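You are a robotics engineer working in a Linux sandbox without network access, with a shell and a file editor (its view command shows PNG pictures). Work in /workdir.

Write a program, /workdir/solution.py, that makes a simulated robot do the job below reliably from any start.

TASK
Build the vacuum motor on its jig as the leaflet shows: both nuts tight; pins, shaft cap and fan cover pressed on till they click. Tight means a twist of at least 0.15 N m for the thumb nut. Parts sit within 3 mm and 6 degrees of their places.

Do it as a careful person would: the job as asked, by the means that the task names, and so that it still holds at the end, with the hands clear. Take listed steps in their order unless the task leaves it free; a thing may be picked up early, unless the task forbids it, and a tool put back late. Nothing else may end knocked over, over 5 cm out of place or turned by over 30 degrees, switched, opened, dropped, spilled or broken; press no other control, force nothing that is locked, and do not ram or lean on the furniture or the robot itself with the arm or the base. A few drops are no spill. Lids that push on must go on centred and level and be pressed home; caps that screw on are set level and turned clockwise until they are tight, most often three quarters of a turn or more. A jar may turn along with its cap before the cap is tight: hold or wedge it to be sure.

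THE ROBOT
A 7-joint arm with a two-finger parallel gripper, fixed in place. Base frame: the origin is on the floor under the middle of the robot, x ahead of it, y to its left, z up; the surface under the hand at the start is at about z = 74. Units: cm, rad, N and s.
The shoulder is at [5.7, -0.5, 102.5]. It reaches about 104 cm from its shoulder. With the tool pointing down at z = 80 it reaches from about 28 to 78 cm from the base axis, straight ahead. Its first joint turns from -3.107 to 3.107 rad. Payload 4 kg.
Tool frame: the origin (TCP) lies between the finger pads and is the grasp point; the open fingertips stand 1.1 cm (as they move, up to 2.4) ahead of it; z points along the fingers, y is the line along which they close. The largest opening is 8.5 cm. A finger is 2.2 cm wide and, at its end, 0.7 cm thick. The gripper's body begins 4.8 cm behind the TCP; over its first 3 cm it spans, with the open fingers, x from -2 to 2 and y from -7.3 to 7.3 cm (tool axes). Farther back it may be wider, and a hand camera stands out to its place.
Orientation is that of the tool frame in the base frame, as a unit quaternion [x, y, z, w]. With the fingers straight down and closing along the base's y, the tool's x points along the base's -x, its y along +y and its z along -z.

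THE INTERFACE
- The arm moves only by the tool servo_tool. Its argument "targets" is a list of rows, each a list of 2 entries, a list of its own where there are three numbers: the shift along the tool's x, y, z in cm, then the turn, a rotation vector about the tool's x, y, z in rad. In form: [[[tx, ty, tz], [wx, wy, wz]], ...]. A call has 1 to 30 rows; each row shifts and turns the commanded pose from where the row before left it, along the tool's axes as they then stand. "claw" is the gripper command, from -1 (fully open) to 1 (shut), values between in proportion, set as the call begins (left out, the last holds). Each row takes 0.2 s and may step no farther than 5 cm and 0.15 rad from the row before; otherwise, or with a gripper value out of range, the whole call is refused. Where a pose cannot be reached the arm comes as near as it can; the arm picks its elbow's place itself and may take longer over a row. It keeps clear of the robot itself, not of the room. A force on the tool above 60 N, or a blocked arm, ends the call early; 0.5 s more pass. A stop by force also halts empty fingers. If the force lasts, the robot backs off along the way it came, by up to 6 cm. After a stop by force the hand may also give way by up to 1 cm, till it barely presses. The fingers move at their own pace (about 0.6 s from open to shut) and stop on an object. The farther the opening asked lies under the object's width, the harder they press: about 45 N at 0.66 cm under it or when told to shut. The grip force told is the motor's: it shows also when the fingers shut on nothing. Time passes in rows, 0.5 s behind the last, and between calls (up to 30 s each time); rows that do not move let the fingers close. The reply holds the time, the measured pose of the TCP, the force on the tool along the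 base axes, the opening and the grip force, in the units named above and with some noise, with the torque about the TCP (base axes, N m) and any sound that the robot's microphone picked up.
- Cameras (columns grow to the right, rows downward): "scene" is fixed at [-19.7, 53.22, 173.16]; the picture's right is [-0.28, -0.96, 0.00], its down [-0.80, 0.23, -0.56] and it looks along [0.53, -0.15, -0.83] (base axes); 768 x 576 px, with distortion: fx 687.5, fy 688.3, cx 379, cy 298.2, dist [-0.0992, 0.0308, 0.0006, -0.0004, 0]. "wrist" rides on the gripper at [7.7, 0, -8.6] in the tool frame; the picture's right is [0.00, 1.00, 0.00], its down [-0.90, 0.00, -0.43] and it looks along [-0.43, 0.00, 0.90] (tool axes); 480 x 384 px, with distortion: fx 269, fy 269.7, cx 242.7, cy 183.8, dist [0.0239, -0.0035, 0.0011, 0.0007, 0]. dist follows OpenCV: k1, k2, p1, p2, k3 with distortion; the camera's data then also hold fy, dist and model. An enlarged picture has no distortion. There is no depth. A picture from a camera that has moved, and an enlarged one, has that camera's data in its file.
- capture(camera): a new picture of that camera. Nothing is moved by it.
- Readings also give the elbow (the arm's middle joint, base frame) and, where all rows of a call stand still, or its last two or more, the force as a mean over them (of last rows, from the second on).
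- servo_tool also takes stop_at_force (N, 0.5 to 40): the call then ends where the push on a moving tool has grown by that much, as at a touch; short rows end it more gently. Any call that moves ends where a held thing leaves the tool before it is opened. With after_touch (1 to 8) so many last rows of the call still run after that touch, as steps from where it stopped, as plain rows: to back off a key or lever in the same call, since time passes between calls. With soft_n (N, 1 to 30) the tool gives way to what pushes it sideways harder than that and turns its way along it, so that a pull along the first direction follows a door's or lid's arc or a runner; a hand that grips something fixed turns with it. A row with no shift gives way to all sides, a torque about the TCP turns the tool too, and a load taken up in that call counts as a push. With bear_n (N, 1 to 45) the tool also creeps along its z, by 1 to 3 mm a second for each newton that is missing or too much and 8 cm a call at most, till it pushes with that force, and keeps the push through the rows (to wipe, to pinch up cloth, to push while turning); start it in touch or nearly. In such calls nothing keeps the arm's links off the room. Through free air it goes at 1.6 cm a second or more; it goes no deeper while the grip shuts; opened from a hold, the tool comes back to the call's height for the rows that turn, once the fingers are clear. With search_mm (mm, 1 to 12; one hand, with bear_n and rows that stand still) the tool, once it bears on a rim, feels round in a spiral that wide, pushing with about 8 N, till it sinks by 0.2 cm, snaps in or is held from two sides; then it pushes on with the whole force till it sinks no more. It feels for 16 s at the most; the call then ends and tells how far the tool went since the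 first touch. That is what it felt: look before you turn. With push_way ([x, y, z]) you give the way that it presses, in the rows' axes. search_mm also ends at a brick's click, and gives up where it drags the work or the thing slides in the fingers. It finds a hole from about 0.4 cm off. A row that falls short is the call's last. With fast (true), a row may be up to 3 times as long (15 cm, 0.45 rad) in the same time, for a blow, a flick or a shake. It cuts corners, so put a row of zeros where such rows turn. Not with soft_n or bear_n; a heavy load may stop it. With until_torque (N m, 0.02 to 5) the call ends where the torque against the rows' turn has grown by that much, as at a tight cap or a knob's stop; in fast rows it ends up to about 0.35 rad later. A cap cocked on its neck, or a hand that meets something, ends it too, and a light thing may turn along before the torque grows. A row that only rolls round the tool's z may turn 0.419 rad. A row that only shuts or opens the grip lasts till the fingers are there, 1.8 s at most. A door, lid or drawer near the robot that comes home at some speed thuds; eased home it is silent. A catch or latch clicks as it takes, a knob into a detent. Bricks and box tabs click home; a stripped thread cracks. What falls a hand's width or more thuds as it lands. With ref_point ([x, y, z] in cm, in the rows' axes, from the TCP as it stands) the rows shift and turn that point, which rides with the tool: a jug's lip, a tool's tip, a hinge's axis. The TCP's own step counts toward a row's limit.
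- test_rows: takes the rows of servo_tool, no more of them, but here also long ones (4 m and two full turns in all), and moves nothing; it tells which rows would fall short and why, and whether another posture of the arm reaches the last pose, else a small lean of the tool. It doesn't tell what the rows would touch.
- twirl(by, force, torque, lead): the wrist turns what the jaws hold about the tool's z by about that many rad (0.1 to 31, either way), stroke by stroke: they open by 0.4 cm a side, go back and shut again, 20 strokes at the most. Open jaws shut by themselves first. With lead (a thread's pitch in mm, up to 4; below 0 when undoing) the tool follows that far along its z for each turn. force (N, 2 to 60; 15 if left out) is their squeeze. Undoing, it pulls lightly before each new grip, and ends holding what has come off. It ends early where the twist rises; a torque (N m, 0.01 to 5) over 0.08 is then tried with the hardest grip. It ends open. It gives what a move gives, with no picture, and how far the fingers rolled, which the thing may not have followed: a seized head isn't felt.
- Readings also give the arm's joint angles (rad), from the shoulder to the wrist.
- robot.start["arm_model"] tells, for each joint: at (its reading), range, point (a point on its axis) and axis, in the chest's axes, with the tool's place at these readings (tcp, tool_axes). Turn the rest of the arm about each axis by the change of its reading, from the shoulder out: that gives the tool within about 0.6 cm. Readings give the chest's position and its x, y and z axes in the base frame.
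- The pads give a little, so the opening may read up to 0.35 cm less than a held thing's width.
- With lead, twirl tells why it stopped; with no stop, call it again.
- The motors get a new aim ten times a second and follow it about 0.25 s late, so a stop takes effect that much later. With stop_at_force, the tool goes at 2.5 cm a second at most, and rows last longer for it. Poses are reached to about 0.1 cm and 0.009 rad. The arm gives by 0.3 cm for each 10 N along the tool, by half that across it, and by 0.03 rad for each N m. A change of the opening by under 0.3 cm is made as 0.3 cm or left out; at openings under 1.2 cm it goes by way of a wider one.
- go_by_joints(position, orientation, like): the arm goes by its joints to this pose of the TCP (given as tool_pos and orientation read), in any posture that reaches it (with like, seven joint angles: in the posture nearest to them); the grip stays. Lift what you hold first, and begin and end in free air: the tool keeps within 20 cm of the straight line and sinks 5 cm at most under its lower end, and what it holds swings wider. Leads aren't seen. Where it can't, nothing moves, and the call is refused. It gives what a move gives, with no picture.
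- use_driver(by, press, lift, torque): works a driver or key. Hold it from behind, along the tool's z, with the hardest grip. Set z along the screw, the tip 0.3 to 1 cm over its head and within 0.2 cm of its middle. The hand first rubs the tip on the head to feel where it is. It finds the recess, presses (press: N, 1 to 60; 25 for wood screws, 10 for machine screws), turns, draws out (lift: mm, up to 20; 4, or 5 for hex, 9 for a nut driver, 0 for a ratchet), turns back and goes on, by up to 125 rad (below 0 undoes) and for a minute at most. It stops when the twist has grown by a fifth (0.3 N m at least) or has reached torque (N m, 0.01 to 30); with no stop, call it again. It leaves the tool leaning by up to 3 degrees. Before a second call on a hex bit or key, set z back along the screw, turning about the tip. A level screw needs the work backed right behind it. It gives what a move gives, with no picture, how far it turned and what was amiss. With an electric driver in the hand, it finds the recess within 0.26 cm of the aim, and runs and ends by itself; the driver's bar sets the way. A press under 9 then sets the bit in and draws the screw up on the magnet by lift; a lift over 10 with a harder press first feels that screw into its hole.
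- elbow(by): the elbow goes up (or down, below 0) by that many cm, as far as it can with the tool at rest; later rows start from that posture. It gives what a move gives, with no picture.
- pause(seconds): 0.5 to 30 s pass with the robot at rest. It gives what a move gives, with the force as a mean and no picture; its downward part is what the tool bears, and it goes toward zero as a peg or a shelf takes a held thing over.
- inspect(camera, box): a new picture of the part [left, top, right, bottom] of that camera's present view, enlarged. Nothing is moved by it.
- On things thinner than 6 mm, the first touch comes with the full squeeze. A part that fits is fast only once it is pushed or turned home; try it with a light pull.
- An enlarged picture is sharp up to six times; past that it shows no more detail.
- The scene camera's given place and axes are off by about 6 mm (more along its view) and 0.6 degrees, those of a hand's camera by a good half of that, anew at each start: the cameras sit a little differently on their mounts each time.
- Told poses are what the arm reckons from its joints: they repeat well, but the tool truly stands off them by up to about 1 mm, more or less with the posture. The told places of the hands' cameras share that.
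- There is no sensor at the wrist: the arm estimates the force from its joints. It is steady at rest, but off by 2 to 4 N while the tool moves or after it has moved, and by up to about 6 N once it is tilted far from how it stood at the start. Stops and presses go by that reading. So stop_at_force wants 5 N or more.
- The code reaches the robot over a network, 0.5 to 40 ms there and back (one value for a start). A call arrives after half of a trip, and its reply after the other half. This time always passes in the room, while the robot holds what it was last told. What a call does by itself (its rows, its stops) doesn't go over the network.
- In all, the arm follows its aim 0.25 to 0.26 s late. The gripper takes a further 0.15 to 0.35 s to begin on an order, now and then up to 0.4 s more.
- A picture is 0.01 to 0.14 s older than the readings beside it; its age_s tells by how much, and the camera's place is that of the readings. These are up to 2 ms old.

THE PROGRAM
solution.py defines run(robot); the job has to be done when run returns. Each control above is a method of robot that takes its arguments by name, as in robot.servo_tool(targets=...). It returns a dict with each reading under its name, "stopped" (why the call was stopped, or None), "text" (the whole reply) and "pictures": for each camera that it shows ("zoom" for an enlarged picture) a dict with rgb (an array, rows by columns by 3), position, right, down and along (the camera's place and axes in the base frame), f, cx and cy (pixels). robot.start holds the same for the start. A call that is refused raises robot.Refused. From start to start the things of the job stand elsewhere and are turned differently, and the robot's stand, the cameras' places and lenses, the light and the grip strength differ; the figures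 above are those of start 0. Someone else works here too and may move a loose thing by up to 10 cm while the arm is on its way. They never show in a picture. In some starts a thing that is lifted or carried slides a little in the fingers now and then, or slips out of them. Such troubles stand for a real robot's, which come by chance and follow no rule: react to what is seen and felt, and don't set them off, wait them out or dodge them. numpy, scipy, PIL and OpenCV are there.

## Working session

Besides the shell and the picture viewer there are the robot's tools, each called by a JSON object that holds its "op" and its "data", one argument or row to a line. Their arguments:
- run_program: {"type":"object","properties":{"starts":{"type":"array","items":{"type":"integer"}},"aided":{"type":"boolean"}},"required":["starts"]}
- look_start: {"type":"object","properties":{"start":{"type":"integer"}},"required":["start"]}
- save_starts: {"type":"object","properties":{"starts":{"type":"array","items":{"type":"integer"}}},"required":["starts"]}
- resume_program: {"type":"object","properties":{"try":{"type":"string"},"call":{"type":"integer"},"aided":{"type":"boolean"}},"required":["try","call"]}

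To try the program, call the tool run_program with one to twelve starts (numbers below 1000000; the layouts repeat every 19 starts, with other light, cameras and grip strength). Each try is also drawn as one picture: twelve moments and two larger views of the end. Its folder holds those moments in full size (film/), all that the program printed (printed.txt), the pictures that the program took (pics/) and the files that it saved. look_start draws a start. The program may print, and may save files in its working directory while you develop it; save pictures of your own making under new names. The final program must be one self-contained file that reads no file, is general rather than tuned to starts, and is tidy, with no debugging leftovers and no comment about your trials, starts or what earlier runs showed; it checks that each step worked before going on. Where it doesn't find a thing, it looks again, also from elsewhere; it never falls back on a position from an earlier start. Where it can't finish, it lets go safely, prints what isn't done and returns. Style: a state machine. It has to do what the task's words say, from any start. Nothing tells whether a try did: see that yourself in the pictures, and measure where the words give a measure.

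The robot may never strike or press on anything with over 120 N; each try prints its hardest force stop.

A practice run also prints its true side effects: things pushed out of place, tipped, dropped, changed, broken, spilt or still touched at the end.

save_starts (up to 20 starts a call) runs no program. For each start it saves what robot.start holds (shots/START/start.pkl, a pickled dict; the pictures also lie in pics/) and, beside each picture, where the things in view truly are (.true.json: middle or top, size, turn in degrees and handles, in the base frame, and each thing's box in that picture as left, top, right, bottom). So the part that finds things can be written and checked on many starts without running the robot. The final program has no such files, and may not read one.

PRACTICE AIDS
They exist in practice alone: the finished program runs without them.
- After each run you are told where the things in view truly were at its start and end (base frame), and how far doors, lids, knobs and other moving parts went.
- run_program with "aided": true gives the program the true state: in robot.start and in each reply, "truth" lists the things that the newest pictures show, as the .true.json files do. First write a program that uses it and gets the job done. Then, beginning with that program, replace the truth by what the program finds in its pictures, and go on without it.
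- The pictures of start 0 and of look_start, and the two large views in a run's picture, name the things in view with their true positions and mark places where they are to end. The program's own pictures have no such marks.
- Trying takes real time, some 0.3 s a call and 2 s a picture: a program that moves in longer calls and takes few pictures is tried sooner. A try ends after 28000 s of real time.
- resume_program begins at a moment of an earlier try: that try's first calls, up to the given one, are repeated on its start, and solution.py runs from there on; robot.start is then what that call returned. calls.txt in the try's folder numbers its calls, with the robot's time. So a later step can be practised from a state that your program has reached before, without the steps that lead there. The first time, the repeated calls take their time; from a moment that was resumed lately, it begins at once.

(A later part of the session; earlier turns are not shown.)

```bash
cd /workdir; cat dev/m4_vision.py dev/m5_finder.py
```

```text
from m3_parts import *


# ---------------------------------------------------------------- pictures and how a shape is fitted to them

MAT_GREENS = (0.17, 0.32)


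def ramp(value, low, high):
    return np.clip((value - low) / (high - low), 0.0, 1.0)


def eye_of(data):
    axes = Rotation.from_matrix(np.column_stack([data["right"], data["down"], data["along"]])).as_matrix()
    return pose(data["position"], axes)


class Picture:
    """An undistorted picture with the pose of its camera (x right, y down, z along the view).

    hand is the gripper as it stood at that moment, for it may hide things.
    """

    def __init__(self, data, eye, hand=None):
        self.rgb, self.f = data["rgb"], data["f"]
        self.centre = np.array([data["cx"], data["cy"]])
        self.size = np.array(self.rgb.shape[1::-1])
        self.eye, self.hand = eye, hand
        self.tone = cv2.GaussianBlur(np.log(self.rgb.astype(np.float32) + 25), (0, 0), 0.8)
        self.grains = {}

    def project(self, points):
        seen = (points - self.eye[:3, 3]) @ self.eye[:3, :3]
        return self.centre + self.f * seen[..., :2] / np.maximum(seen[..., 2:], 0.5)

    def inside(self, pixels, margin=2):
        near = np.abs(pixels - (self.size - 1) / 2) <= (self.size - 1) / 2 - margin
        return near[..., 0] & near[..., 1]

    def scale(self, point):
        """Pixels to the cm at that point."""
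        return self.f / max((point - self.eye[:3, 3]) @ self.eye[:3, 2], 0.5)

    def read(self, layer, pixels, outside=0.0):
        """The layer's values at the pixels."""
        index = np.rint(pixels).astype(np.int32)
        values = layer[np.clip(index[..., 1], 0, self.size[1] - 1), np.clip(index[..., 0], 0, self.size[0] - 1)]
        return np.where(self.inside(pixels, 0), values, np.float32(outside))

    def normals(self, points, directions):
        along = self.project(points + 0.01 * directions) - self.project(points)
        along /= np.maximum(np.linalg.norm(along, axis=-1, keepdims=True), 1e-9)
        return along[..., ::-1] * [1, -1]

    def grain(self, blur):
        """Edges as complex numbers: the size tells how clear one is, the angle is twice that of its normal."""
        blur = 1.5 ** round(np.log(max(blur, 0.7)) / np.log(1.5))
        if blur not in self.grains:
            self.grains = dict(list(self.grains.items())[-2:])
            tone = cv2.GaussianBlur(self.tone, (0, 0), blur)
            slope = (cv2.Sobel(tone, -1, 1, 0) + 1j * cv2.Sobel(tone, -1, 0, 1)) * (np.hypot(blur, 1.0) / 8)
            field = (slope ** 2).sum(2)
            self.grains[blur] = (field / (np.abs(field) + 0.09 ** 2)).astype(np.complex64)
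        return self.grains[blur]

    def agreement(self, pixels, normals, blur):
        """How well edges with these normals lie at the pixels, from -1 to 1."""
        return (self.read(self.grain(blur), pixels) * (normals[..., 0] - 1j * normals[..., 1]) ** 2).real

    @cached_property
    def colours(self):
        """How much each pixel is of each named colour, from 0 to 1. The mat's green is paler in warm light and in a
        sheen, so it is taken from the picture."""
        red, green, blue = np.moveaxis(np.log(cv2.GaussianBlur(self.rgb.astype(np.float32), (0, 0), 0.8) + 10), 2, 0)
        warm, cold, light = red - green, blue - green, np.maximum(np.maximum(red, green), blue)
        greenish = (warm < -0.1) & (cold < -0.05)
        mat_green = np.clip(-np.median(warm[greenish]), *MAT_GREENS) if greenish.mean() > 0.15 else MAT_GREENS[1]
        shades = {"mat": ramp(-warm / mat_green, 0.44, 0.87) * ramp(-cold, 0.0, 0.1),
                  "red": ramp(warm, 0.25, 0.5) * ramp(warm + 2 * cold, -0.2, 0.2),
                  "blue": ramp(cold, 0.15, 0.35) * ramp(-warm, 0.15, 0.35),
                  "dark": ramp(np.percentile(light, 70) - light, 0.5, 1.1)}
        shades["warm"] = ramp(warm - cold, 0.25, 0.6) * (1 - shades["red"])
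        shades["dim"] = 1 - np.max([shades[name] for name in ("mat", "red", "blue", "warm")], axis=0)
        shades["pale"] = shades["dim"] * (1 - shades["dark"])
        shades["hole"] = np.maximum(shades["mat"], shades["dark"])
        return {name: shade.astype(np.float16) for name, shade in shades.items()}

    def edge_offsets(self, pixels, normals, reach):
        """How far along each normal the likeliest edge lies within reach (pixels), and how clear it is (0 to 1)."""
        count = int(np.ceil(reach)) + 2
        steps = np.arange(-count, count + 1.0)
        spots = pixels[:, None] + steps[:, None] * normals[:, None]
        side = normals[:, None, ::-1] * [1, -1]
        profile = sum(cv2.remap(self.tone, (spots + k * side).astype(np.float32), None, cv2.INTER_LINEAR,
                                borderMode=cv2.BORDER_REPLICATE) for k in (-1.5, 0.0, 1.5)) / 3
        slope = np.linalg.norm(profile[:, 2:] - profile[:, :-2], axis=2) / 2
        before, here, after = slope[:, :-2], slope[:, 1:-1], slope[:, 2:]
        clear = np.where((here >= before) & (here > after), here ** 2 / (here ** 2 + 0.045 ** 2), 0.0)
        best = np.argmax(clear * here ** 0.3 * np.exp(-(steps[2:-2] / reach) ** 2), axis=1)
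        pick = np.arange(len(pixels)), best
        fine = 0.5 * (before[pick] - after[pick]) / np.minimum(before[pick] - 2 * here[pick] + after[pick], -1e-9)
        return steps[2:-2][best] + np.clip(fine, -0.5, 0.5), clear[pick]


def in_sight(points, eye, things):
    """Which points none of the things hides from eye."""
    way = eye - points
    length = np.linalg.norm(way, axis=1)[:, None]
    steps = np.cumsum(np.clip(0.03 * 1.2 ** np.arange(64), 0.0, np.linspace(0.25, 0.5, 64))) + 0.09
    rays = points[:, None] + (np.minimum(steps, length - 4.0) / length)[..., None] * way[:, None]
    hidden = np.zeros(rays.shape[:2], bool)
    for thing in things:
        near = np.linalg.norm(rays - thing.middle, axis=2) < thing.kind.radius
        if near.any():
            hidden[near] |= thing.distance(rays[near]) < -0.035
    return ~hidden.any(1)


def shown_edges(thing, picture, others=()):
    """The edge samples of the thing, in its own frame, that the picture should show."""
    eye = picture.eye[:3, 3]
    edges = thing.kind.outline(carry(inverse(thing.pose), eye))
    rays = edges[:, :3] - carry(inverse(thing.pose), eye)
    edges = edges[np.abs((rays * edges[:, 3:]).sum(1)) < 0.97 * np.linalg.norm(rays, axis=1)]
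    edges = edges[picture.inside(picture.project(carry(thing.pose, edges[:, :3])), 3)]
    screens = [thing] + [other for other in list(others) + [picture.hand] if other not in (None, thing)]
    return edges[in_sight(carry(thing.pose, edges[:, :3]), eye, screens)]


def misfits(picture, place, edges, reach):
    """For edge samples at that place: the points, how far the picture's edges lie off them (cm), how that changes
    as a point moves, and how clear the edges are. reach is in cm."""
    points = carry(place, edges[:, :3])
    if not len(points):
        return points, np.zeros(0), points, np.zeros(0)
    pixels, normals = picture.project(points), picture.normals(points, edges[:, 3:] @ place[:3, :3].T)
    scale = picture.scale(points.mean(0))
    offsets, clear = picture.edge_offsets(pixels, normals, np.clip(reach * scale, 1.5, 30))
    depth = (points - picture.eye[:3, 3]) @ picture.eye[:3, 2]
    slopes = np.column_stack([picture.f * normals, -((pixels - picture.centre) * normals).sum(1)])
    slopes = slopes @ picture.eye[:3, :3].T / (depth[:, None] * scale)
    return points, offsets / scale, slopes, clear * picture.inside(pixels)


def trust(picture, point, offsets, clear, reach):
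    """Weights for misfits, which fall off as they grow beyond what reach allows."""
    return clear / (1 + (offsets / max(reach / 2.5, 0.7 / picture.scale(point))) ** 2) ** 2


def seek(thing, views, spread, about):
    """The step, drawn within the spread, that lays the thing's edges best on those of the pictures."""
    dice, best, width = np.random.default_rng(0), np.zeros(6), np.array(spread, float)
    size = max(np.max(width[:3]), np.max(width[3:]) * thing.kind.radius * 0.6)
    while size > 0.08:
        steps = np.vstack([best, best + dice.normal(size=(700, 6)) * width])
        scores = -0.006 * ((steps / spread) ** 2).sum(1)
        turns = Rotation.from_rotvec(steps[:, 3:]).as_matrix()
        for picture, edges in views:
            edges = edges[::1 + len(edges) // 120]
            points = carry(thing.pose, edges[:, :3])
            moved = np.einsum("kij,nj->kni", turns, carry(inverse(about), points)) + steps[:, None, :3]
            normals = picture.normals(points, edges[:, 3:] @ thing.pose[:3, :3].T)
            blur = min(0.2 * size, 0.15 * thing.kind.radius) * picture.scale(thing.middle)
            scores += picture.agreement(picture.project(carry(about, moved)), normals, blur).mean(1) / len(views)
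        best, width, size = steps[np.argmax(scores)], width * 0.45, size * 0.45
    return best


def fit(thing, pictures, spread, others=(), about=None):
    """Fits the thing to the pictures. Gives its pose and the share of its edges that the pictures bear out.

    spread tells how far it may be off: shifts along and turns round the axes of the pose about, which is the
    thing's middle with the base's axes unless it is given.
    """
    spread = np.maximum(spread, 1e-4)
    about = pose(thing.middle) if about is None else about

    def views_at(place):
        views = [(picture, shown_edges(Thing(thing.kind, place), picture, screens)) for picture in pictures]
        return [view for view in views if len(view[1]) >= 12]

    def place_of(step):
        return about @ nudge(step) @ inverse(about) @ thing.pose

    screens = [other for other in others if other is not thing]
    views = views_at(thing.pose)
    if not views:
        return thing.pose, 0.0
    step = seek(thing, views, spread, about)
    views = views_at(place_of(step))
    for reach in (0.2, 0.15, 0.12, 0.09, 0.07, 0.06):
        matrix, pull = np.diag(spread ** -2.0), -step / spread ** 2
        for picture, edges in views:
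            points, offsets, slopes, clear = misfits(picture, place_of(step), edges, reach)
            slopes = slopes @ about[:3, :3]
            rows = np.hstack([slopes, np.cross(carry(inverse(about), points) - step[:3], slopes)])
            noise = 0.05 + 1.0 / picture.scale(thing.middle)
            weighted = rows.T * trust(picture, thing.middle, offsets, clear, reach) / noise ** 2
            matrix, pull = matrix + weighted @ rows, pull + weighted @ offsets
        step = step + np.linalg.solve(matrix, pull)
    return place_of(step), support(place_of(step), views)


def support(place, views):
    """The share of the edges in the views that lie on clear edges of the pictures."""
    shares = []
    for picture, edges in views:
        points = carry(place, edges[:, :3])
        normals = picture.normals(points, edges[:, 3:] @ place[:3, :3].T)
        shares.append(picture.agreement(picture.project(points), normals, 0.025 * picture.scale(points.mean(0))))
    shares = np.concatenate(shares + [[0.0]])
    return float(shares.sum() / max(len(shares), 40))


def traced(thing, picture, others):
    """The thing's kind with its edges moved onto those that the picture shows."""
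    kind, edges = copy(thing.kind), shown_edges(thing, picture, others)
    points, offsets, slopes, clear = misfits(picture, thing.pose, edges, 0.06)
    edges[:, :3] = carry(inverse(thing.pose), points + slopes * (offsets / (slopes ** 2).sum(1))[:, None])
    kind.edges, kind.barrels, kind.underside = edges[clear > 0.4], [], []
    return kind


def fit_mount(thing, pictures, others, pivot):
    """Fits a level thing together with how the camera leans about the pivot, a point in the camera's axes.
    Gives the thing's pose and that lean."""
    eyes, step = [picture.eye for picture in pictures], np.zeros(8)
    spread = np.array([2.0, 2.0, 1.0, 0.002, 0.002, 0.1, 0.005, 0.005])
    about, place = pose(thing.middle), thing.pose
    for slack, reach in ((0.5, 0.1), (0.1, 0.1), (0.0, 0.1), (0.0, 0.08), (0.0, 0.06), (0.0, 0.06)):
        matrix, pull = np.diag(spread ** -2.0), -step / spread ** 2
        for picture in pictures:
            seen = Thing(thing.kind, place)
            if slack:
                seen.pose, _ = fit(seen, [picture], slack * np.array([1, 1, 0.5, 0.02, 0.02, 0.06]), others=())
            edges = shown_edges(seen, picture, [other for other in others if other is not thing])
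            points, offsets, slopes, clear = misfits(picture, seen.pose, edges, reach)
            weights = trust(picture, thing.middle, offsets, clear, reach) / 0.06 ** 2
            offsets = offsets + (slopes * (points - carry(place, edges[:, :3]))).sum(1)
            leaning = np.cross(slopes @ picture.eye[:3, :3], carry(inverse(picture.eye), points) - pivot)
            rows = np.hstack([slopes, np.cross(points - about[:3, 3], slopes), leaning[:, :2]])
            matrix, pull = matrix + rows.T * weights @ rows, pull + rows.T * weights @ offsets
        step = step + np.linalg.solve(matrix, pull)
        place = about @ nudge(step[:6]) @ inverse(about) @ thing.pose
        lean = pose(pivot, turn([*step[6:], 0.0])) @ pose(-pivot)
        for picture, eye in zip(pictures, eyes):
            picture.eye = eye @ lean
    return place, lean
from m4_vision import *


# ---------------------------------------------------------------- finding things

class Likeness:
    """What a thing looks like from above in one of its rests: spots of each colour, spots beside it, and edges."""

    def __init__(self, kind, rest):
        self.kind, self.rest = kind, rest
        self.cell = np.clip(kind.radius / 22, 0.07, 0.3)
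        span = np.arange(-kind.radius - 1, kind.radius + 1, self.cell)
        heights = np.arange(carry(rest, kind.skin)[:, 2].max() + 0.005, 0, -0.07)
        grid = np.stack(np.meshgrid(span, span, heights, indexing="ij"), -1)
        own = carry(inverse(rest), grid)
        shapes = kind.paint + kind.solids
        within = np.stack([shape.distance(own) <= 0.03 for shape in shapes], -1)
        covered, first = within.any((2, 3)), within.any(3).argmax(2)
        rows, columns = np.indices(first.shape)
        tops = grid[rows, columns, first]
        names = np.array([shape.colour or "" for shape in shapes])[within[rows, columns, first].argmax(2)]
        self.spots = {}
        for name in sorted(set(names[covered]) - {""}):
            depth = ndimage.distance_transform_edt(covered & (names == name))
            if depth.max() * self.cell >= 0.2:
                self.spots[name] = thinned(tops[depth >= min(0.6 * depth.max(), 0.5 / self.cell)], 20)
        gap, nearest = ndimage.distance_transform_edt(~covered, return_indices=True)
        beside = np.dstack([tops[..., :2], tops[nearest[0], nearest[1], 2] * 0.7])
        self.beside = thinned(beside[np.abs(gap * self.cell - 0.6) < self.cell], 24)
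        eye = np.array([0.01, 0.0, 500.0])
        edges = kind.outline(carry(inverse(rest), eye))
        edges = thinned(edges[in_sight(carry(rest, edges[:, :3]), eye, [Thing(kind, rest)])], 60)
        self.edges = placed(rest, edges)
        self.edges = self.edges[np.abs(self.edges[:, 5]) < 0.7]
        self.pace = np.clip(kind.radius / 9, 0.2, 0.7)
        self.period = kind.period if abs(rest[2, 2]) > 0.99 else 2 * np.pi
        count = int(self.period * min(kind.radius / self.pace / 1.6, 5))
        self.yaws = np.linspace(0, self.period, max(count, 1), endpoint=False)

    def colouring(self, picture, places, beside=True):
        """How well the picture's colours suit the thing at each of the places (poses of the floor under it)."""
        def share(name, spots):
            points = np.einsum("kij,nj->kni", places[:, :3, :3], spots) + places[:, None, :3, 3]
            return picture.read(picture.colours[name], picture.project(points), 0.6).mean(1)

        shares = [share(name, spots) + 0.05 for name, spots in self.spots.items()]
        standing_free = ramp(share("mat", self.beside), 0.1, 0.6) if beside else 1
        return np.prod(shares, axis=0) ** (1 / len(shares)) * standing_free

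    def scan(self, picture, floor, shelf):
        """The likeliest places in one picture, with their scores: on the mat, or on top of the thing shelf."""
        rays = (np.array([(0, 0), (1, 0), (0, 1), (1, 1)]) * picture.size - picture.centre) / picture.f
        rays = np.column_stack([rays, np.ones(4)]) @ picture.eye[:3, :3].T
        seen = picture.eye[:3, 3] + rays * ((floor - picture.eye[2, 3]) / np.minimum(rays[:, 2], -0.4))[:, None]
        seen, beside = (shelf.skin, False) if shelf else (seen, True)
        xs, ys = (np.arange(seen[:, k].min(), seen[:, k].max(), self.pace) for k in (0, 1))
        grid = np.stack(np.meshgrid(xs, ys, [floor]), -1).reshape(-1, 3)
        grid = grid[picture.inside(picture.project(grid + Z * self.edges[:, 2].mean()), 6)]
        grid = grid[shelf.distance(grid) < 0.1] if shelf else grid
        for name, spots in self.spots.items():
            grid = grid[self.has_near(picture, name, grid, spots)]
        if not len(grid):
            return []
        best = []
        for yaw in self.yaws:
            places = np.tile(spin(Z, yaw), (len(grid), 1, 1))
            places[:, :3, 3] = grid
            scores = self.colouring(picture, places, beside)
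            places, scores = places[scores > 0.25], scores[scores > 0.25]
            if len(places):
                points = carry(spin(Z, yaw), self.edges[:, :3]) + places[:, None, :3, 3]
                normals = picture.normals(points[len(points) // 2], carry(spin(Z, yaw), self.edges[:, 3:]))
                blur = 0.5 * self.pace * picture.scale(grid.mean(0))
                pixels = picture.project(points)
                shown = np.maximum(picture.inside(pixels).mean(1), 0.4)
                scores = scores * picture.agreement(pixels, normals, blur).mean(1) / shown ** 0.6
                best += [(scores[k], places[k]) for k in np.argsort(-scores)[:25] if scores[k] > 0.06]
        return best

    def has_near(self, picture, name, grid, spots):
        """Whether that colour shows near enough to each grid point for the thing to be there."""
        nearest = np.linalg.norm(spots[:, :2], axis=1).min()
        size = 2 * int(nearest * picture.scale(grid.mean(0)) + 2) + 1 if len(grid) else 1
        layer = cv2.dilate(picture.colours[name].astype(np.float32), np.ones((min(size, 201),) * 2, np.uint8))
        return picture.read(layer, picture.project(grid + Z * spots[:, 2].mean())) > 0.3


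def thinned(rows, count):
    return rows[np.unique(np.linspace(0, len(rows) - 1, count).astype(int))] if len(rows) else rows


@lru_cache(None)
def likeness_of(kind, index):
    return Likeness(kind, kind.rests[index])


def sightings(kind, pictures, floor, others=(), rests=(0,), shelf=None, most=10):
    """Where the pictures seem to show a thing of that kind, best first, as pairs of a score and a thing."""
    guesses = [(score, place, likeness_of(kind, index)) for index in rests for picture in pictures
               for score, place in likeness_of(kind, index).scan(picture, floor, shelf)]
    tried, found = [], []
    for _, place, likeness in sorted(guesses, key=lambda guess: -guess[0]):
        thing = Thing(kind, place @ likeness.rest)
        if len(tried) == most:
            break
        turns = [abs(wrap(heading(place[:3, 0]) - heading(old[:3, 0]), likeness.period or 0.1))
                 for old, same in tried if same is likeness and apart(place, old) < 0.5 * kind.radius]
        if len(turns) > 1 or (turns and turns[0] < 0.4):
            continue
        if any(overlap(thing, other) for other in others):
            continue
        tried.append((place, likeness))
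        shots = best_shots(thing, pictures)
        yaw = 0.15 * (len(likeness.yaws) > 1)
        thing.pose, borne = fit(thing, shots, (0.4, 0.4, 0.03, 0, 0, yaw), others)
        under = (thing.pose @ inverse(likeness.rest))[None]
        colouring = max(likeness.colouring(shot, under, not shelf)[0] for shot in shots)
        found.append((borne * colouring * exposure(thing, shots, others), thing))
    return sorted(found, key=lambda pair: -pair[0])


def exposure(thing, pictures, others):
    """1 for a thing in plain sight, down to 0 for one that the others hide so far that a few edges of theirs would pass
    for it."""
    points = thinned(thing.skin, 40)
    return ramp(np.mean([in_sight(points, picture.eye[:3, 3], others).mean() for picture in pictures]), 0.35, 0.7)


def overlap(one, other):
    """Whether two things would stand in each other, so that one of them can't be there."""
    if np.linalg.norm(one.middle - other.middle) > one.kind.radius + other.kind.radius:
        return False
    small, large = sorted((one, other), key=lambda thing: thing.kind.radius)
    nested = np.linalg.norm(one.middle - other.middle) < 1.0 and (large.kind is not JIG or small.kind is JIG)
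    return nested or np.mean(large.distance(small.skin) < 0.05) > 0.3


def best_shots(thing, pictures):
    """The one or two pictures that show the most of the thing, and from most nearly above."""
    def merit(picture):
        way = picture.eye[:3, 3] - thing.middle
        return picture.inside(picture.project(thing.skin)).mean() + 0.3 * unit(way)[2]

    ranked = sorted(pictures, key=merit, reverse=True)
    return [picture for picture in ranked[:2] if merit(picture) > merit(ranked[0]) - 0.15]


# ---------------------------------------------------------------- finding a thing that has tumbled

TUMBLE_PACE = 0.24
VIVID = (BEARING, PIN, NUT, SPACER, CAP, SEAL)


def attitudes(kind):
    """All the ways in which a thing of that kind may be turned, a small angle apart."""
    tilts = np.arccos(np.linspace(1, -1, int(4 * np.pi / TUMBLE_PACE ** 2)))
    rolls = np.linspace(0, kind.period, 1 + int(kind.period / TUMBLE_PACE), endpoint=False)
    return [spin(Z, 2.4 * k) @ spin(Y, tilt) @ spin(Z, roll)
            for k, tilt in enumerate(tilts[tilts <= kind.most_tilt]) for roll in rolls]


@lru_cache(1000)
def edges_from(kind, way):
    """Some of the edges that a thing shows from that direction in its own axes, measured from its middle."""
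    eye = kind.middle + 30 * unit(way)
    edges = kind.outline(eye)
    edges = edges[np.abs(edges[:, 3:] @ unit(way)) < 0.9]
    return placed(pose(-kind.middle), thinned(edges[in_sight(edges[:, :3], eye, [Thing(kind, UPRIGHT)])], 48))


def tint_of(kind, picture):
    """How much each pixel is of one of the kind's own colours."""
    names = {shape.colour for shape in kind.solids + kind.paint} - {None, "dark", "hole"}
    names = names & {"red", "blue", "warm"} or names
    return np.max([picture.colours[name] for name in names], axis=0).astype(np.float32)


def coloured_fit(thing, pictures, spread, others):
    """As fit; but where a vivid thing's colour doesn't show beside its edges, they are those of something else."""
    place, borne = fit(thing, pictures, spread, others)
    shares = [[0.0]]
    for picture in pictures if thing.kind in VIVID else ():
        layer = cv2.dilate(tint_of(thing.kind, picture), np.ones((1 + int(0.5 * picture.scale(thing.middle)),) * 2))
        points = carry(place, shown_edges(Thing(thing.kind, place), picture, others)[:, :3])
        shares.append(picture.read(layer, picture.project(points)) > 0.4)
    return place, borne if thing.kind not in VIVID or np.concatenate(shares).mean() > 0.55 else 0.0


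def spots_for(kind, pictures, point, reach, pace, others, floor):
    """The places round the point where the middle of a thing might be: its colour shows, and something bears it."""
    span = np.arange(-reach, reach + pace, pace)
    spots = point + np.stack(np.meshgrid(span, span, span[point[2] + span > floor + 0.3]), -1).reshape(-1, 3)
    shown = 0
    for picture in pictures:
        layer = cv2.dilate(tint_of(kind, picture), np.ones((1 + int(1.8 * kind.radius * picture.scale(point)),) * 2))
        shown = shown + (picture.read(layer, picture.project(spots)) > 0.4)
    spots = spots[shown >= min(len(pictures), 2)]
    room = np.min([spots[:, 2] - floor] + [other.distance(spots) for other in others
                                           if other.distance(point) < 1.8 * reach + kind.radius], axis=0)
    return spots[(room < 0.8 * kind.radius + pace) & (room > (0.25 if kind.radius < 3 else -1.0))]


def hunt(kind, pictures, point, reach, others, floor):
    """Looks round the point for a thing that may lie anyhow and on anything, in pictures from several sides.
    Gives its likeliest pose and the share of its edges that the pictures bear out."""
    pace, guesses = np.clip(kind.radius / 8, 0.2, 0.7), []
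    spots = thinned(spots_for(kind, pictures, point, reach, pace, others, floor), 25000)
    views = [(picture, picture.inside(picture.project(spots))) for picture in pictures]
    counts = np.maximum(sum(inside for _, inside in views), min(len(pictures), 2))
    for axes in attitudes(kind) if len(spots) else ():
        scores = np.zeros(len(spots))
        above = spots[:, 2] + carry(axes, kind.skin - kind.middle)[:, 2].min() > floor - 1.5 * pace
        for picture, inside in views:
            way = tuple(np.round(5 * unit((picture.eye[:3, 3] - point) @ axes[:3, :3])))
            edges, chosen = placed(axes, edges_from(kind, way)), inside & above
            if len(edges) and chosen.any():
                scores[chosen] += picture.agreement(picture.project(spots[chosen, None] + edges[:, :3]),
                                                    picture.normals(point + edges[:, :3], edges[:, 3:]),
                                                    0.5 * pace * picture.scale(point)).sum(1) / max(len(edges), 30)
        best = np.argmax(scores / counts)
        guesses.append((scores[best] / counts[best], pose(spots[best]) @ axes @ pose(-kind.middle)))
    found = [(UPRIGHT, 0.0)]
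    for _, place in sorted(guesses, key=lambda guess: -guess[0])[:24]:
        for spread in ([pace] * 3 + [0.15] * 3, [0.1] * 3 + [0.04] * 3):
            place, borne = coloured_fit(Thing(kind, place), pictures, spread, others)
        skin = carry(place, kind.skin)
        if skin[:, 2].min() > floor - 0.3 and all(np.mean(other.distance(skin) < -0.3) < 0.3 for other in others):
            found.append((place, borne * exposure(Thing(kind, place), pictures, others)))
    return max(found, key=lambda pair: pair[1])


def at_rest(thing, floor):
    """The nearest pose in which the thing lies on the floor in one of its rests."""
    kind, up = thing.kind, thing.pose[2, :3]
    rolls = np.arange(0, 2 * np.pi, kind.period or 0.02)
    ups = [(rest @ spin(Z, roll))[2, :3] for rest in kind.rests for roll in rolls]
    axes = thing.pose[:3, :3] @ between(max(ups, key=up.dot), up)
    return shift(*thing.middle[:2], floor) @ kind.settled(pose(axes=axes))
```

```bash
cd /workdir/dev; cat ed.py; cat use.sh; sed -n 1,200p dbg.py; sed -n 385,395p ../runs/060_start149/calls.txt | cut -c1-220; sed -n 318,330p ../runs/060_start152/calls.txt | cut -c1-220; ls ../runs/060_start149
```

```text
def edit(f,*pairs):
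    p='/workdir/dev/'+f+'.py'; s=open(p).read()
    for a,b in zip(pairs[::2],pairs[1::2]):
        assert s.count(a)==1,(f,s.count(a),a[:70]); s=s.replace(a,b)
    open(p,'w').write(s)
def cut(f,a,b,new):
    p='/workdir/dev/'+f+'.py'; s=open(p).read(); assert s.count(a)==1,(f,s.count(a),a); i=s.index(a); j=s.index(b,i+1) if b else len(s)
    open(p,'w').write(s[:i]+new+s[j:])
#!/bin/bash
# use.sh "args to dbg.start"
cat > /workdir/solution.py <<EOT
import sys; sys.path.insert(0,'/workdir/dev')
import dbg
def run(robot): dbg.start(robot${1:+,$1})
EOT
"""development hooks: logging, pickling, drawing"""
import sys,os,time,pickle,copyreg,json
sys.path.insert(0,'/workdir/dev')
import m3_parts as P3, m4_vision as V, m6_hand as H
from m8_bench import *
np.set_printoptions(suppress=True,precision=3,linewidth=200)
KINDS={k.name:k for k in vars(P3).values() if isinstance(k,Kind)}
def _kind(n,o=None): return KINDS[n] if o is None else hand_kind(o)
def _red(k):
    if k.name=='hand': return _kind,('hand',round(float(2*(k.solids[1].middle[1]-k.solids[1].half[1])),1))
    if k is not KINDS[k.name]: return _trace,(k.name,k.edges)
    return _kind,(k.name,)
def _trace(n,e):
    k=Kind.__new__(Kind); k.__dict__.update(KINDS[n].__dict__); k.edges=e; k.barrels=[]; k.underside=[]; return k
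Kind.__copy__=lambda k:_trace(k.name,k.edges)
copyreg.pickle(Kind,_red)
def _pic(d,eye,hand): return Picture(d,eye,hand)
copyreg.pickle(Picture,lambda p:(_pic,({'rgb':p.rgb,'f':p.f,'cx':p.centre[0],'cy':p.centre[1]},p.eye,p.hand)))
def log(*a):
    with open('log.txt','a') as f: print(*a,file=f)
def overlay(p,things,others=(),gamma=.8,col=(255,0,255)):
    im=np.ascontiguousarray((255*(p.rgb[...,::-1]/255.)**gamma).astype(np.uint8))
    for t in things:
        E=shown_edges(t,p,others)
        for u in p.project(carry(t.pose,E[:,:3])): cv2.circle(im,(int(round(u[0]*8)),int(round(u[1]*8))),8,col,-1,cv2.LINE_AA,3)
    return im
def pstr(T): return '%s yaw %.1f tilt %.1f'%(T[:3,3].round(3),np.degrees(heading(T[:3,0])),np.degrees(angle_between(T[:3,2],Z)))
NAMES={FRAME:'end frame',STATOR:'wound stator',ROTOR:'wound rotor',BRACKET:'fan bracket',SPACER:'shaft spacer',IMPELLER:'fan impeller',COLLAR:'flanged collar',SEAL:'inlet seal',BEARING:'motor bearing',HOLDER:'brush holder',CAP:'shaft cap',COVER:'fan cover',PIN:'lock pin',NUT:'thumb nut'}
class Spy:
    """logs every call"""
    def __init__(s,robot,n=0): s.r=robot; s.n=n; s.start=robot.start; s.Refused=robot.Refused
    def __getattr__(s,name):
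        f=getattr(s.r,name)
        def g(**k):
            try: r=f(**k)
            except Exception as e:
                log('#%d+'%s.n,name,'REFUSED',e,{a:np.round(b,2).tolist() for a,b in k.items() if a!='targets'}); raise
            s.n+=1
            if name not in('inspect','capture'):
                o={a:(np.round(b,2).tolist() if not isinstance(b,(bool,str)) else b) for a,b in k.items() if a not in('targets','orientation','position')}
                known=('stopped','text','time','tool_pos','orientation','wrist_force','wrist_torque','opening','grip_force','joint angles','elbow','pictures','truth','stops so far','mean force','chest position','chest axes',"joints allow a turn about the tool's z of")
                if 'tool_pos' in r:
                    log('#%d'%s.n,name[:5],len(k.get('targets',[])),o or '','t',r['time'],r['tool_pos'],'F',r['wrist_force'],'o',r['opening'],'q',np.round(r['joint angles'],1).tolist() if r['stopped'] or name[0]=='g' else '',r['stopped'] or '',{a:b for a,b in r.items() if a not in known} or '')
                else: log('#%d'%s.n,name,r['text'])
                if name=='twirl' or 'bear_n' in k: log('   TEXT',' / '.join(l for l in r['text'].split('\n') if not l.startswith(('time','tool_pos','orientation','joint','elbow','chest','opening'))))
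            return r
        return g
import ma_build as MA, m8_bench as MB, mb_job as MJ, gzip, traceback
from mb_job import *
Assembly.name='work'
def _step(n): return [s for s in STEPS if s.name==n][0]
copyreg.pickle(Step,lambda s:(_step,(s.name,)))
def _grip(n,k): return GRIPS[KINDS[n]][k]
copyreg.pickle(Grip,lambda g:(_grip,[(k.name,v.index(g)) for k,v in GRIPS.items() if g in v][0]))
def _jpic(j,f,c,eye,hand): return Picture({'rgb':cv2.imdecode(j,1),'f':f,'cx':c[0],'cy':c[1]},eye,hand)
copyreg.pickle(Picture,lambda p:(_jpic,(cv2.imencode('.jpg',p.rgb,[1,96,cv2.IMWRITE_JPEG_SAMPLING_FACTOR,cv2.IMWRITE_JPEG_SAMPLING_FACTOR_444])[1],p.f,p.centre,p.eye,p.hand)))
_fit=V.fit; SHOT=[0]; SPY=[None]; JOB=[None]
def spyfit(thing,pictures,spread,others=(),about=None,f=None):
    r=f(thing,pictures,spread,others) if f else _fit(thing,pictures,spread,others,about); SHOT[0]+=1; n='f%04d_%03d'%(SPY[0].n if SPY[0] else 0,SHOT[0]%1000)
    ab=pose(thing.middle) if about is None else about; who=sys._getframe(2 if f else 1).f_code.co_name
    log('FIT',n,who,thing.kind.name,'step',step_of(inverse(ab)@r[0]@inverse(thing.pose)@ab),'borne %.2f'%r[1],pstr(r[0]))
    os.makedirs('fits',exist_ok=True)
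    pickle.dump((thing,pictures,spread,others,about,r),open('fits/%s.pkl'%n,'wb'))
    return r
def save(job,name):
    arm=job.arm; r=arm.robot; arm.robot=job.robot=None; lens=arm.lens; arm.lens=dict(lens,rgb=np.zeros((384,480,0),np.uint8)); rep=arm.reply; arm.reply={k:v for k,v in rep.items() if k!='pictures'}
    os.makedirs('states',exist_ok=True)
    pickle.dump((job,r.n,name),gzip.open('states/%04d_%s.pkl'%(r.n,name),'wb',1)); arm.robot=job.robot=r; arm.lens=lens; arm.reply=rep
def load(f):
    r=pickle.load(gzip.open(f,'rb')); r[0].bench.__dict__.setdefault('tumbled',set());r[0].__dict__.setdefault("searches",0); return r
STATES='survey choose locate search plan grasp carry insert release check fasten tighten press accept recover retrace put_down give_up'.split()
def hook():
    MA.fit=spyfit; MA.coloured_fit=lambda *a:spyfit(*a,f=coloured_fit)
    def wrap_state(name):
        f=getattr(Job,name)
        def g(job):
            t=time.process_time()
            log('STATE',name,'#%d'%job.robot.n,'[%s]'%(job.todo[0].name if job.todo else ''),job.part and job.part.kind.name,str(job.trouble) if name=='recover' else '')
            if name not in('survey','locate','accept','release'): save(job,name)
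            try: r=f(job)
            except Trouble as e:
                if name=='check': log('CHECKFAIL',e,'h %.2f aside %.2f tilt %.3f'%offsets(job.part.pose,job.move.goal,job.move.target.way),'fast',job.fast,'felt %.2f'%job.felt,'tries',job.tries)
                raise
            m=job.move
            if name=='plan' and r==job.grasp:
                T=m.thing.pose@m.grasp.tool; G=m.goal@m.grasp.tool
                log('PLAN',m.thing.kind.name,'->',m.target.step.name if m.target.step else 'socket' if m.target.entry else 'mat','cost %.2f'%m.cost,'w %.2f'%m.grasp.grip.width,'tilts %.0f %.0f'%tuple(np.degrees(np.arccos(-A[2,2].clip(-1,1))) for A in (T,G)),m.thing.middle.round(1),m.goal[:3,3].round(1),'cpu %.1f'%(time.process_time()-t))
            if name=='survey':
                b=job.bench; log('SURVEY jig',pstr(b.jig.pose),'err',step_of(job.arm.mount_error),'missing',[k.name for k in b.missing],'way',[p.kind.name for p in job.in_the_way],'leaf',b.leaflet and pstr(b.leaflet.pose),'cpu %.1f'%(time.process_time()-t))
            if name=='check' and job.part in job.bench.loose: log('CHECK',m.target.step.name if m.target.step else 'stand','h %.2f aside %.2f tilt %.3f'%offsets(job.part.pose,m.goal,m.target.way),r.__name__,'fast',job.fast,'felt %.2f'%job.felt,'tries',job.tries)
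            if name=='insert': log('INSERTED h %.2f aside %.2f tilt %.3f'%offsets(job.part.pose,m.sighted@m.goal,m.target.way))
            return r
        g.__name__=name; setattr(Job,name,g)
    for n in STATES: wrap_state(n)
    fm=Bench.find_missing
    def find_missing(b,pictures,*a,**k):
        os.makedirs('fits',exist_ok=True); pickle.dump((pictures,b.things(),b.missing,b.floor),open('fits/find%04d.pkl'%SPY[0].n,'wb')); old=list(b.loose); t=time.process_time()
        fm(b,pictures,*a,**k); log('FOUND',[(t.kind.name,t.middle.round(1).tolist(),round(t.pose[2,2],1)) for t in b.loose if t not in old][:4],'missing',[k.name for k in b.missing],'cpu %.1f'%(time.process_time()-t))
    Bench.find_missing=find_missing
    def spyhunt(kind,pictures,point,reach,others,floor):
        t=time.process_time(); r=hunt(kind,pictures,point,reach,others,floor); SHOT[0]+=1; n='f%04d_%03d'%(SPY[0].n,SHOT[0]%1000)
        log('HUNT',n,kind.name,reach,'borne %.2f'%r[1],pstr(r[0]),'cpu %.0f'%(time.process_time()-t))
        pickle.dump((Thing(kind,pose(point-kind.middle)),pictures,reach,others,None,r),open('fits/%s.pkl'%n,'wb')); return r
    MA.hunt=MB.hunt=spyhunt
    MJ.print=lambda *a:log('SAY',*a)
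def inject(steps):
    """lets the part of each of these steps fall once, at the lift or on the way"""
    import random; dice=random.Random(os.getcwd()); steps=set(steps); run=Arm.run
    def faulty(arm,path,rest=1,**o):
        job=JOB[0]; k=18-len(job.todo); who=[f.name for f in traceback.extract_stack()]
        if arm.held and k in steps and arm.held.kind is job.todo[0].kind and ('lift' in who and dice.random()<.3 or 'travel' in who and len(path)>6):
            steps.remove(k); n=1 if 'lift' in who else dice.randrange(1,len(path)-2); w=arm.held_width; held=arm.held
            run(arm,path[:n],0)
            nxt=(path+path[-1:]*3)[n:n+3]; S=[step_of(inverse(a)@b) for a,b in zip([arm.aim]+nxt,nxt)]
            arm.robot.servo_tool(targets=[[s[:3].tolist(),s[3:].tolist()] for s in S],claw=float(np.clip(1-2*(w+1.2)/WIDEST,-1,1)))
            r=arm.robot.servo_tool(targets=[STILL],claw=1.0); log('SAY INJECTED drop of',held.kind.name,'at',r['tool_pos'])
            arm.note(r); return 'dropped'
        return run(arm,path,rest,**o)
    Arm.run=faulty
def mislead(plan):
    """plan: {step index: fault}. high: pictures put the fastened part 0.4 too high; askew: 0.7 aside, once fast, twice;
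    short: the first screwing ends after one twirl"""
    ex,sc,count=Worker.examine,Worker.screw,{}
    def examine(w,thing,goal,target,base):
        motion,place=ex(w,thing,goal,target,base); job=JOB[0]; k=18-len(job.todo); fault=plan.get(k)
        if place is not None and target.step and job.tries:
            if fault=='high': place=shift(z=.4)@place; log('SAY INJECTED high')
            if fault=='askew' and count.get(k,0)<1: count[k]=1; place=shift(x=.65)@place; log('SAY INJECTED askew')
        return motion,place
    def screw(w,goal,again):
        k=18-len(JOB[0].todo)
        if plan.get(k)=='short' and k not in count:
            count[k]=1; note=w.arm.note; spy=w.arm.robot; tw=spy.twirl
            def twirl(**a): return dict(tw(**a),opening=0.0)
            spy.twirl=twirl; log('SAY INJECTED short')
            try: return sc(w,goal,again)
            finally: del spy.twirl
        return sc(w,goal,again)
    Worker.examine,Worker.screw=examine,screw
def start(robot,resume=None,until=None,drops={},faults={}):
    hook()
    import re; m=re.search(r'start(\d+)',os.getcwd()); here=int(m.group(1)) if m else -1; log('CWD',os.getcwd())
    for k in {**drops,**faults} if not m else ():
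        try: os.close(os.open('/tmp/claim_%d'%k,os.O_CREAT|os.O_EXCL)); here=k; break
        except OSError: pass
    if here in drops: inject(drops[here])
    if here in faults: mislead(faults[here])
    if resume:
        job,n,name=load(resume); job.robot=job.arm.robot=SPY[0]=Spy(robot,n)
    else:
        SPY[0]=Spy(robot); job=Job(SPY[0]); name='survey'
    JOB[0]=job
    if until:
        acc=Job.accept
        def accept(j):
            r=acc(j); return None if len(j.bench.built)>=until else r
        Job.accept=accept
    try: job.run(getattr(job,name))
    except Exception: log('CRASH',traceback.format_exc()); raise
385 735.3 s servo_tool
386 735.3 s inspect
387 735.3 s inspect
388 738.5 s go_by_joints
389 738.5 s inspect
390 740.9 s servo_tool
391 740.9 s inspect
392 772.2 s servo_tool
393 773.4 s servo_tool
394 778.5 s go_by_joints
395 782.2 s go_by_joints
318 582.0 s go_by_joints
319 582.0 s inspect
320 582.0 s inspect
321 584.6 s servo_tool
322 584.6 s inspect
323 588.8 s servo_tool
324 588.8 s inspect
325 597.5 s go_by_joints
326 601.3 s go_by_joints
327 601.3 s inspect
328 601.3 s inspect
329 604.8 s servo_tool
330 604.8 s inspect
calls.txt
film
film.png
pics
printed.txt
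solution.py
```

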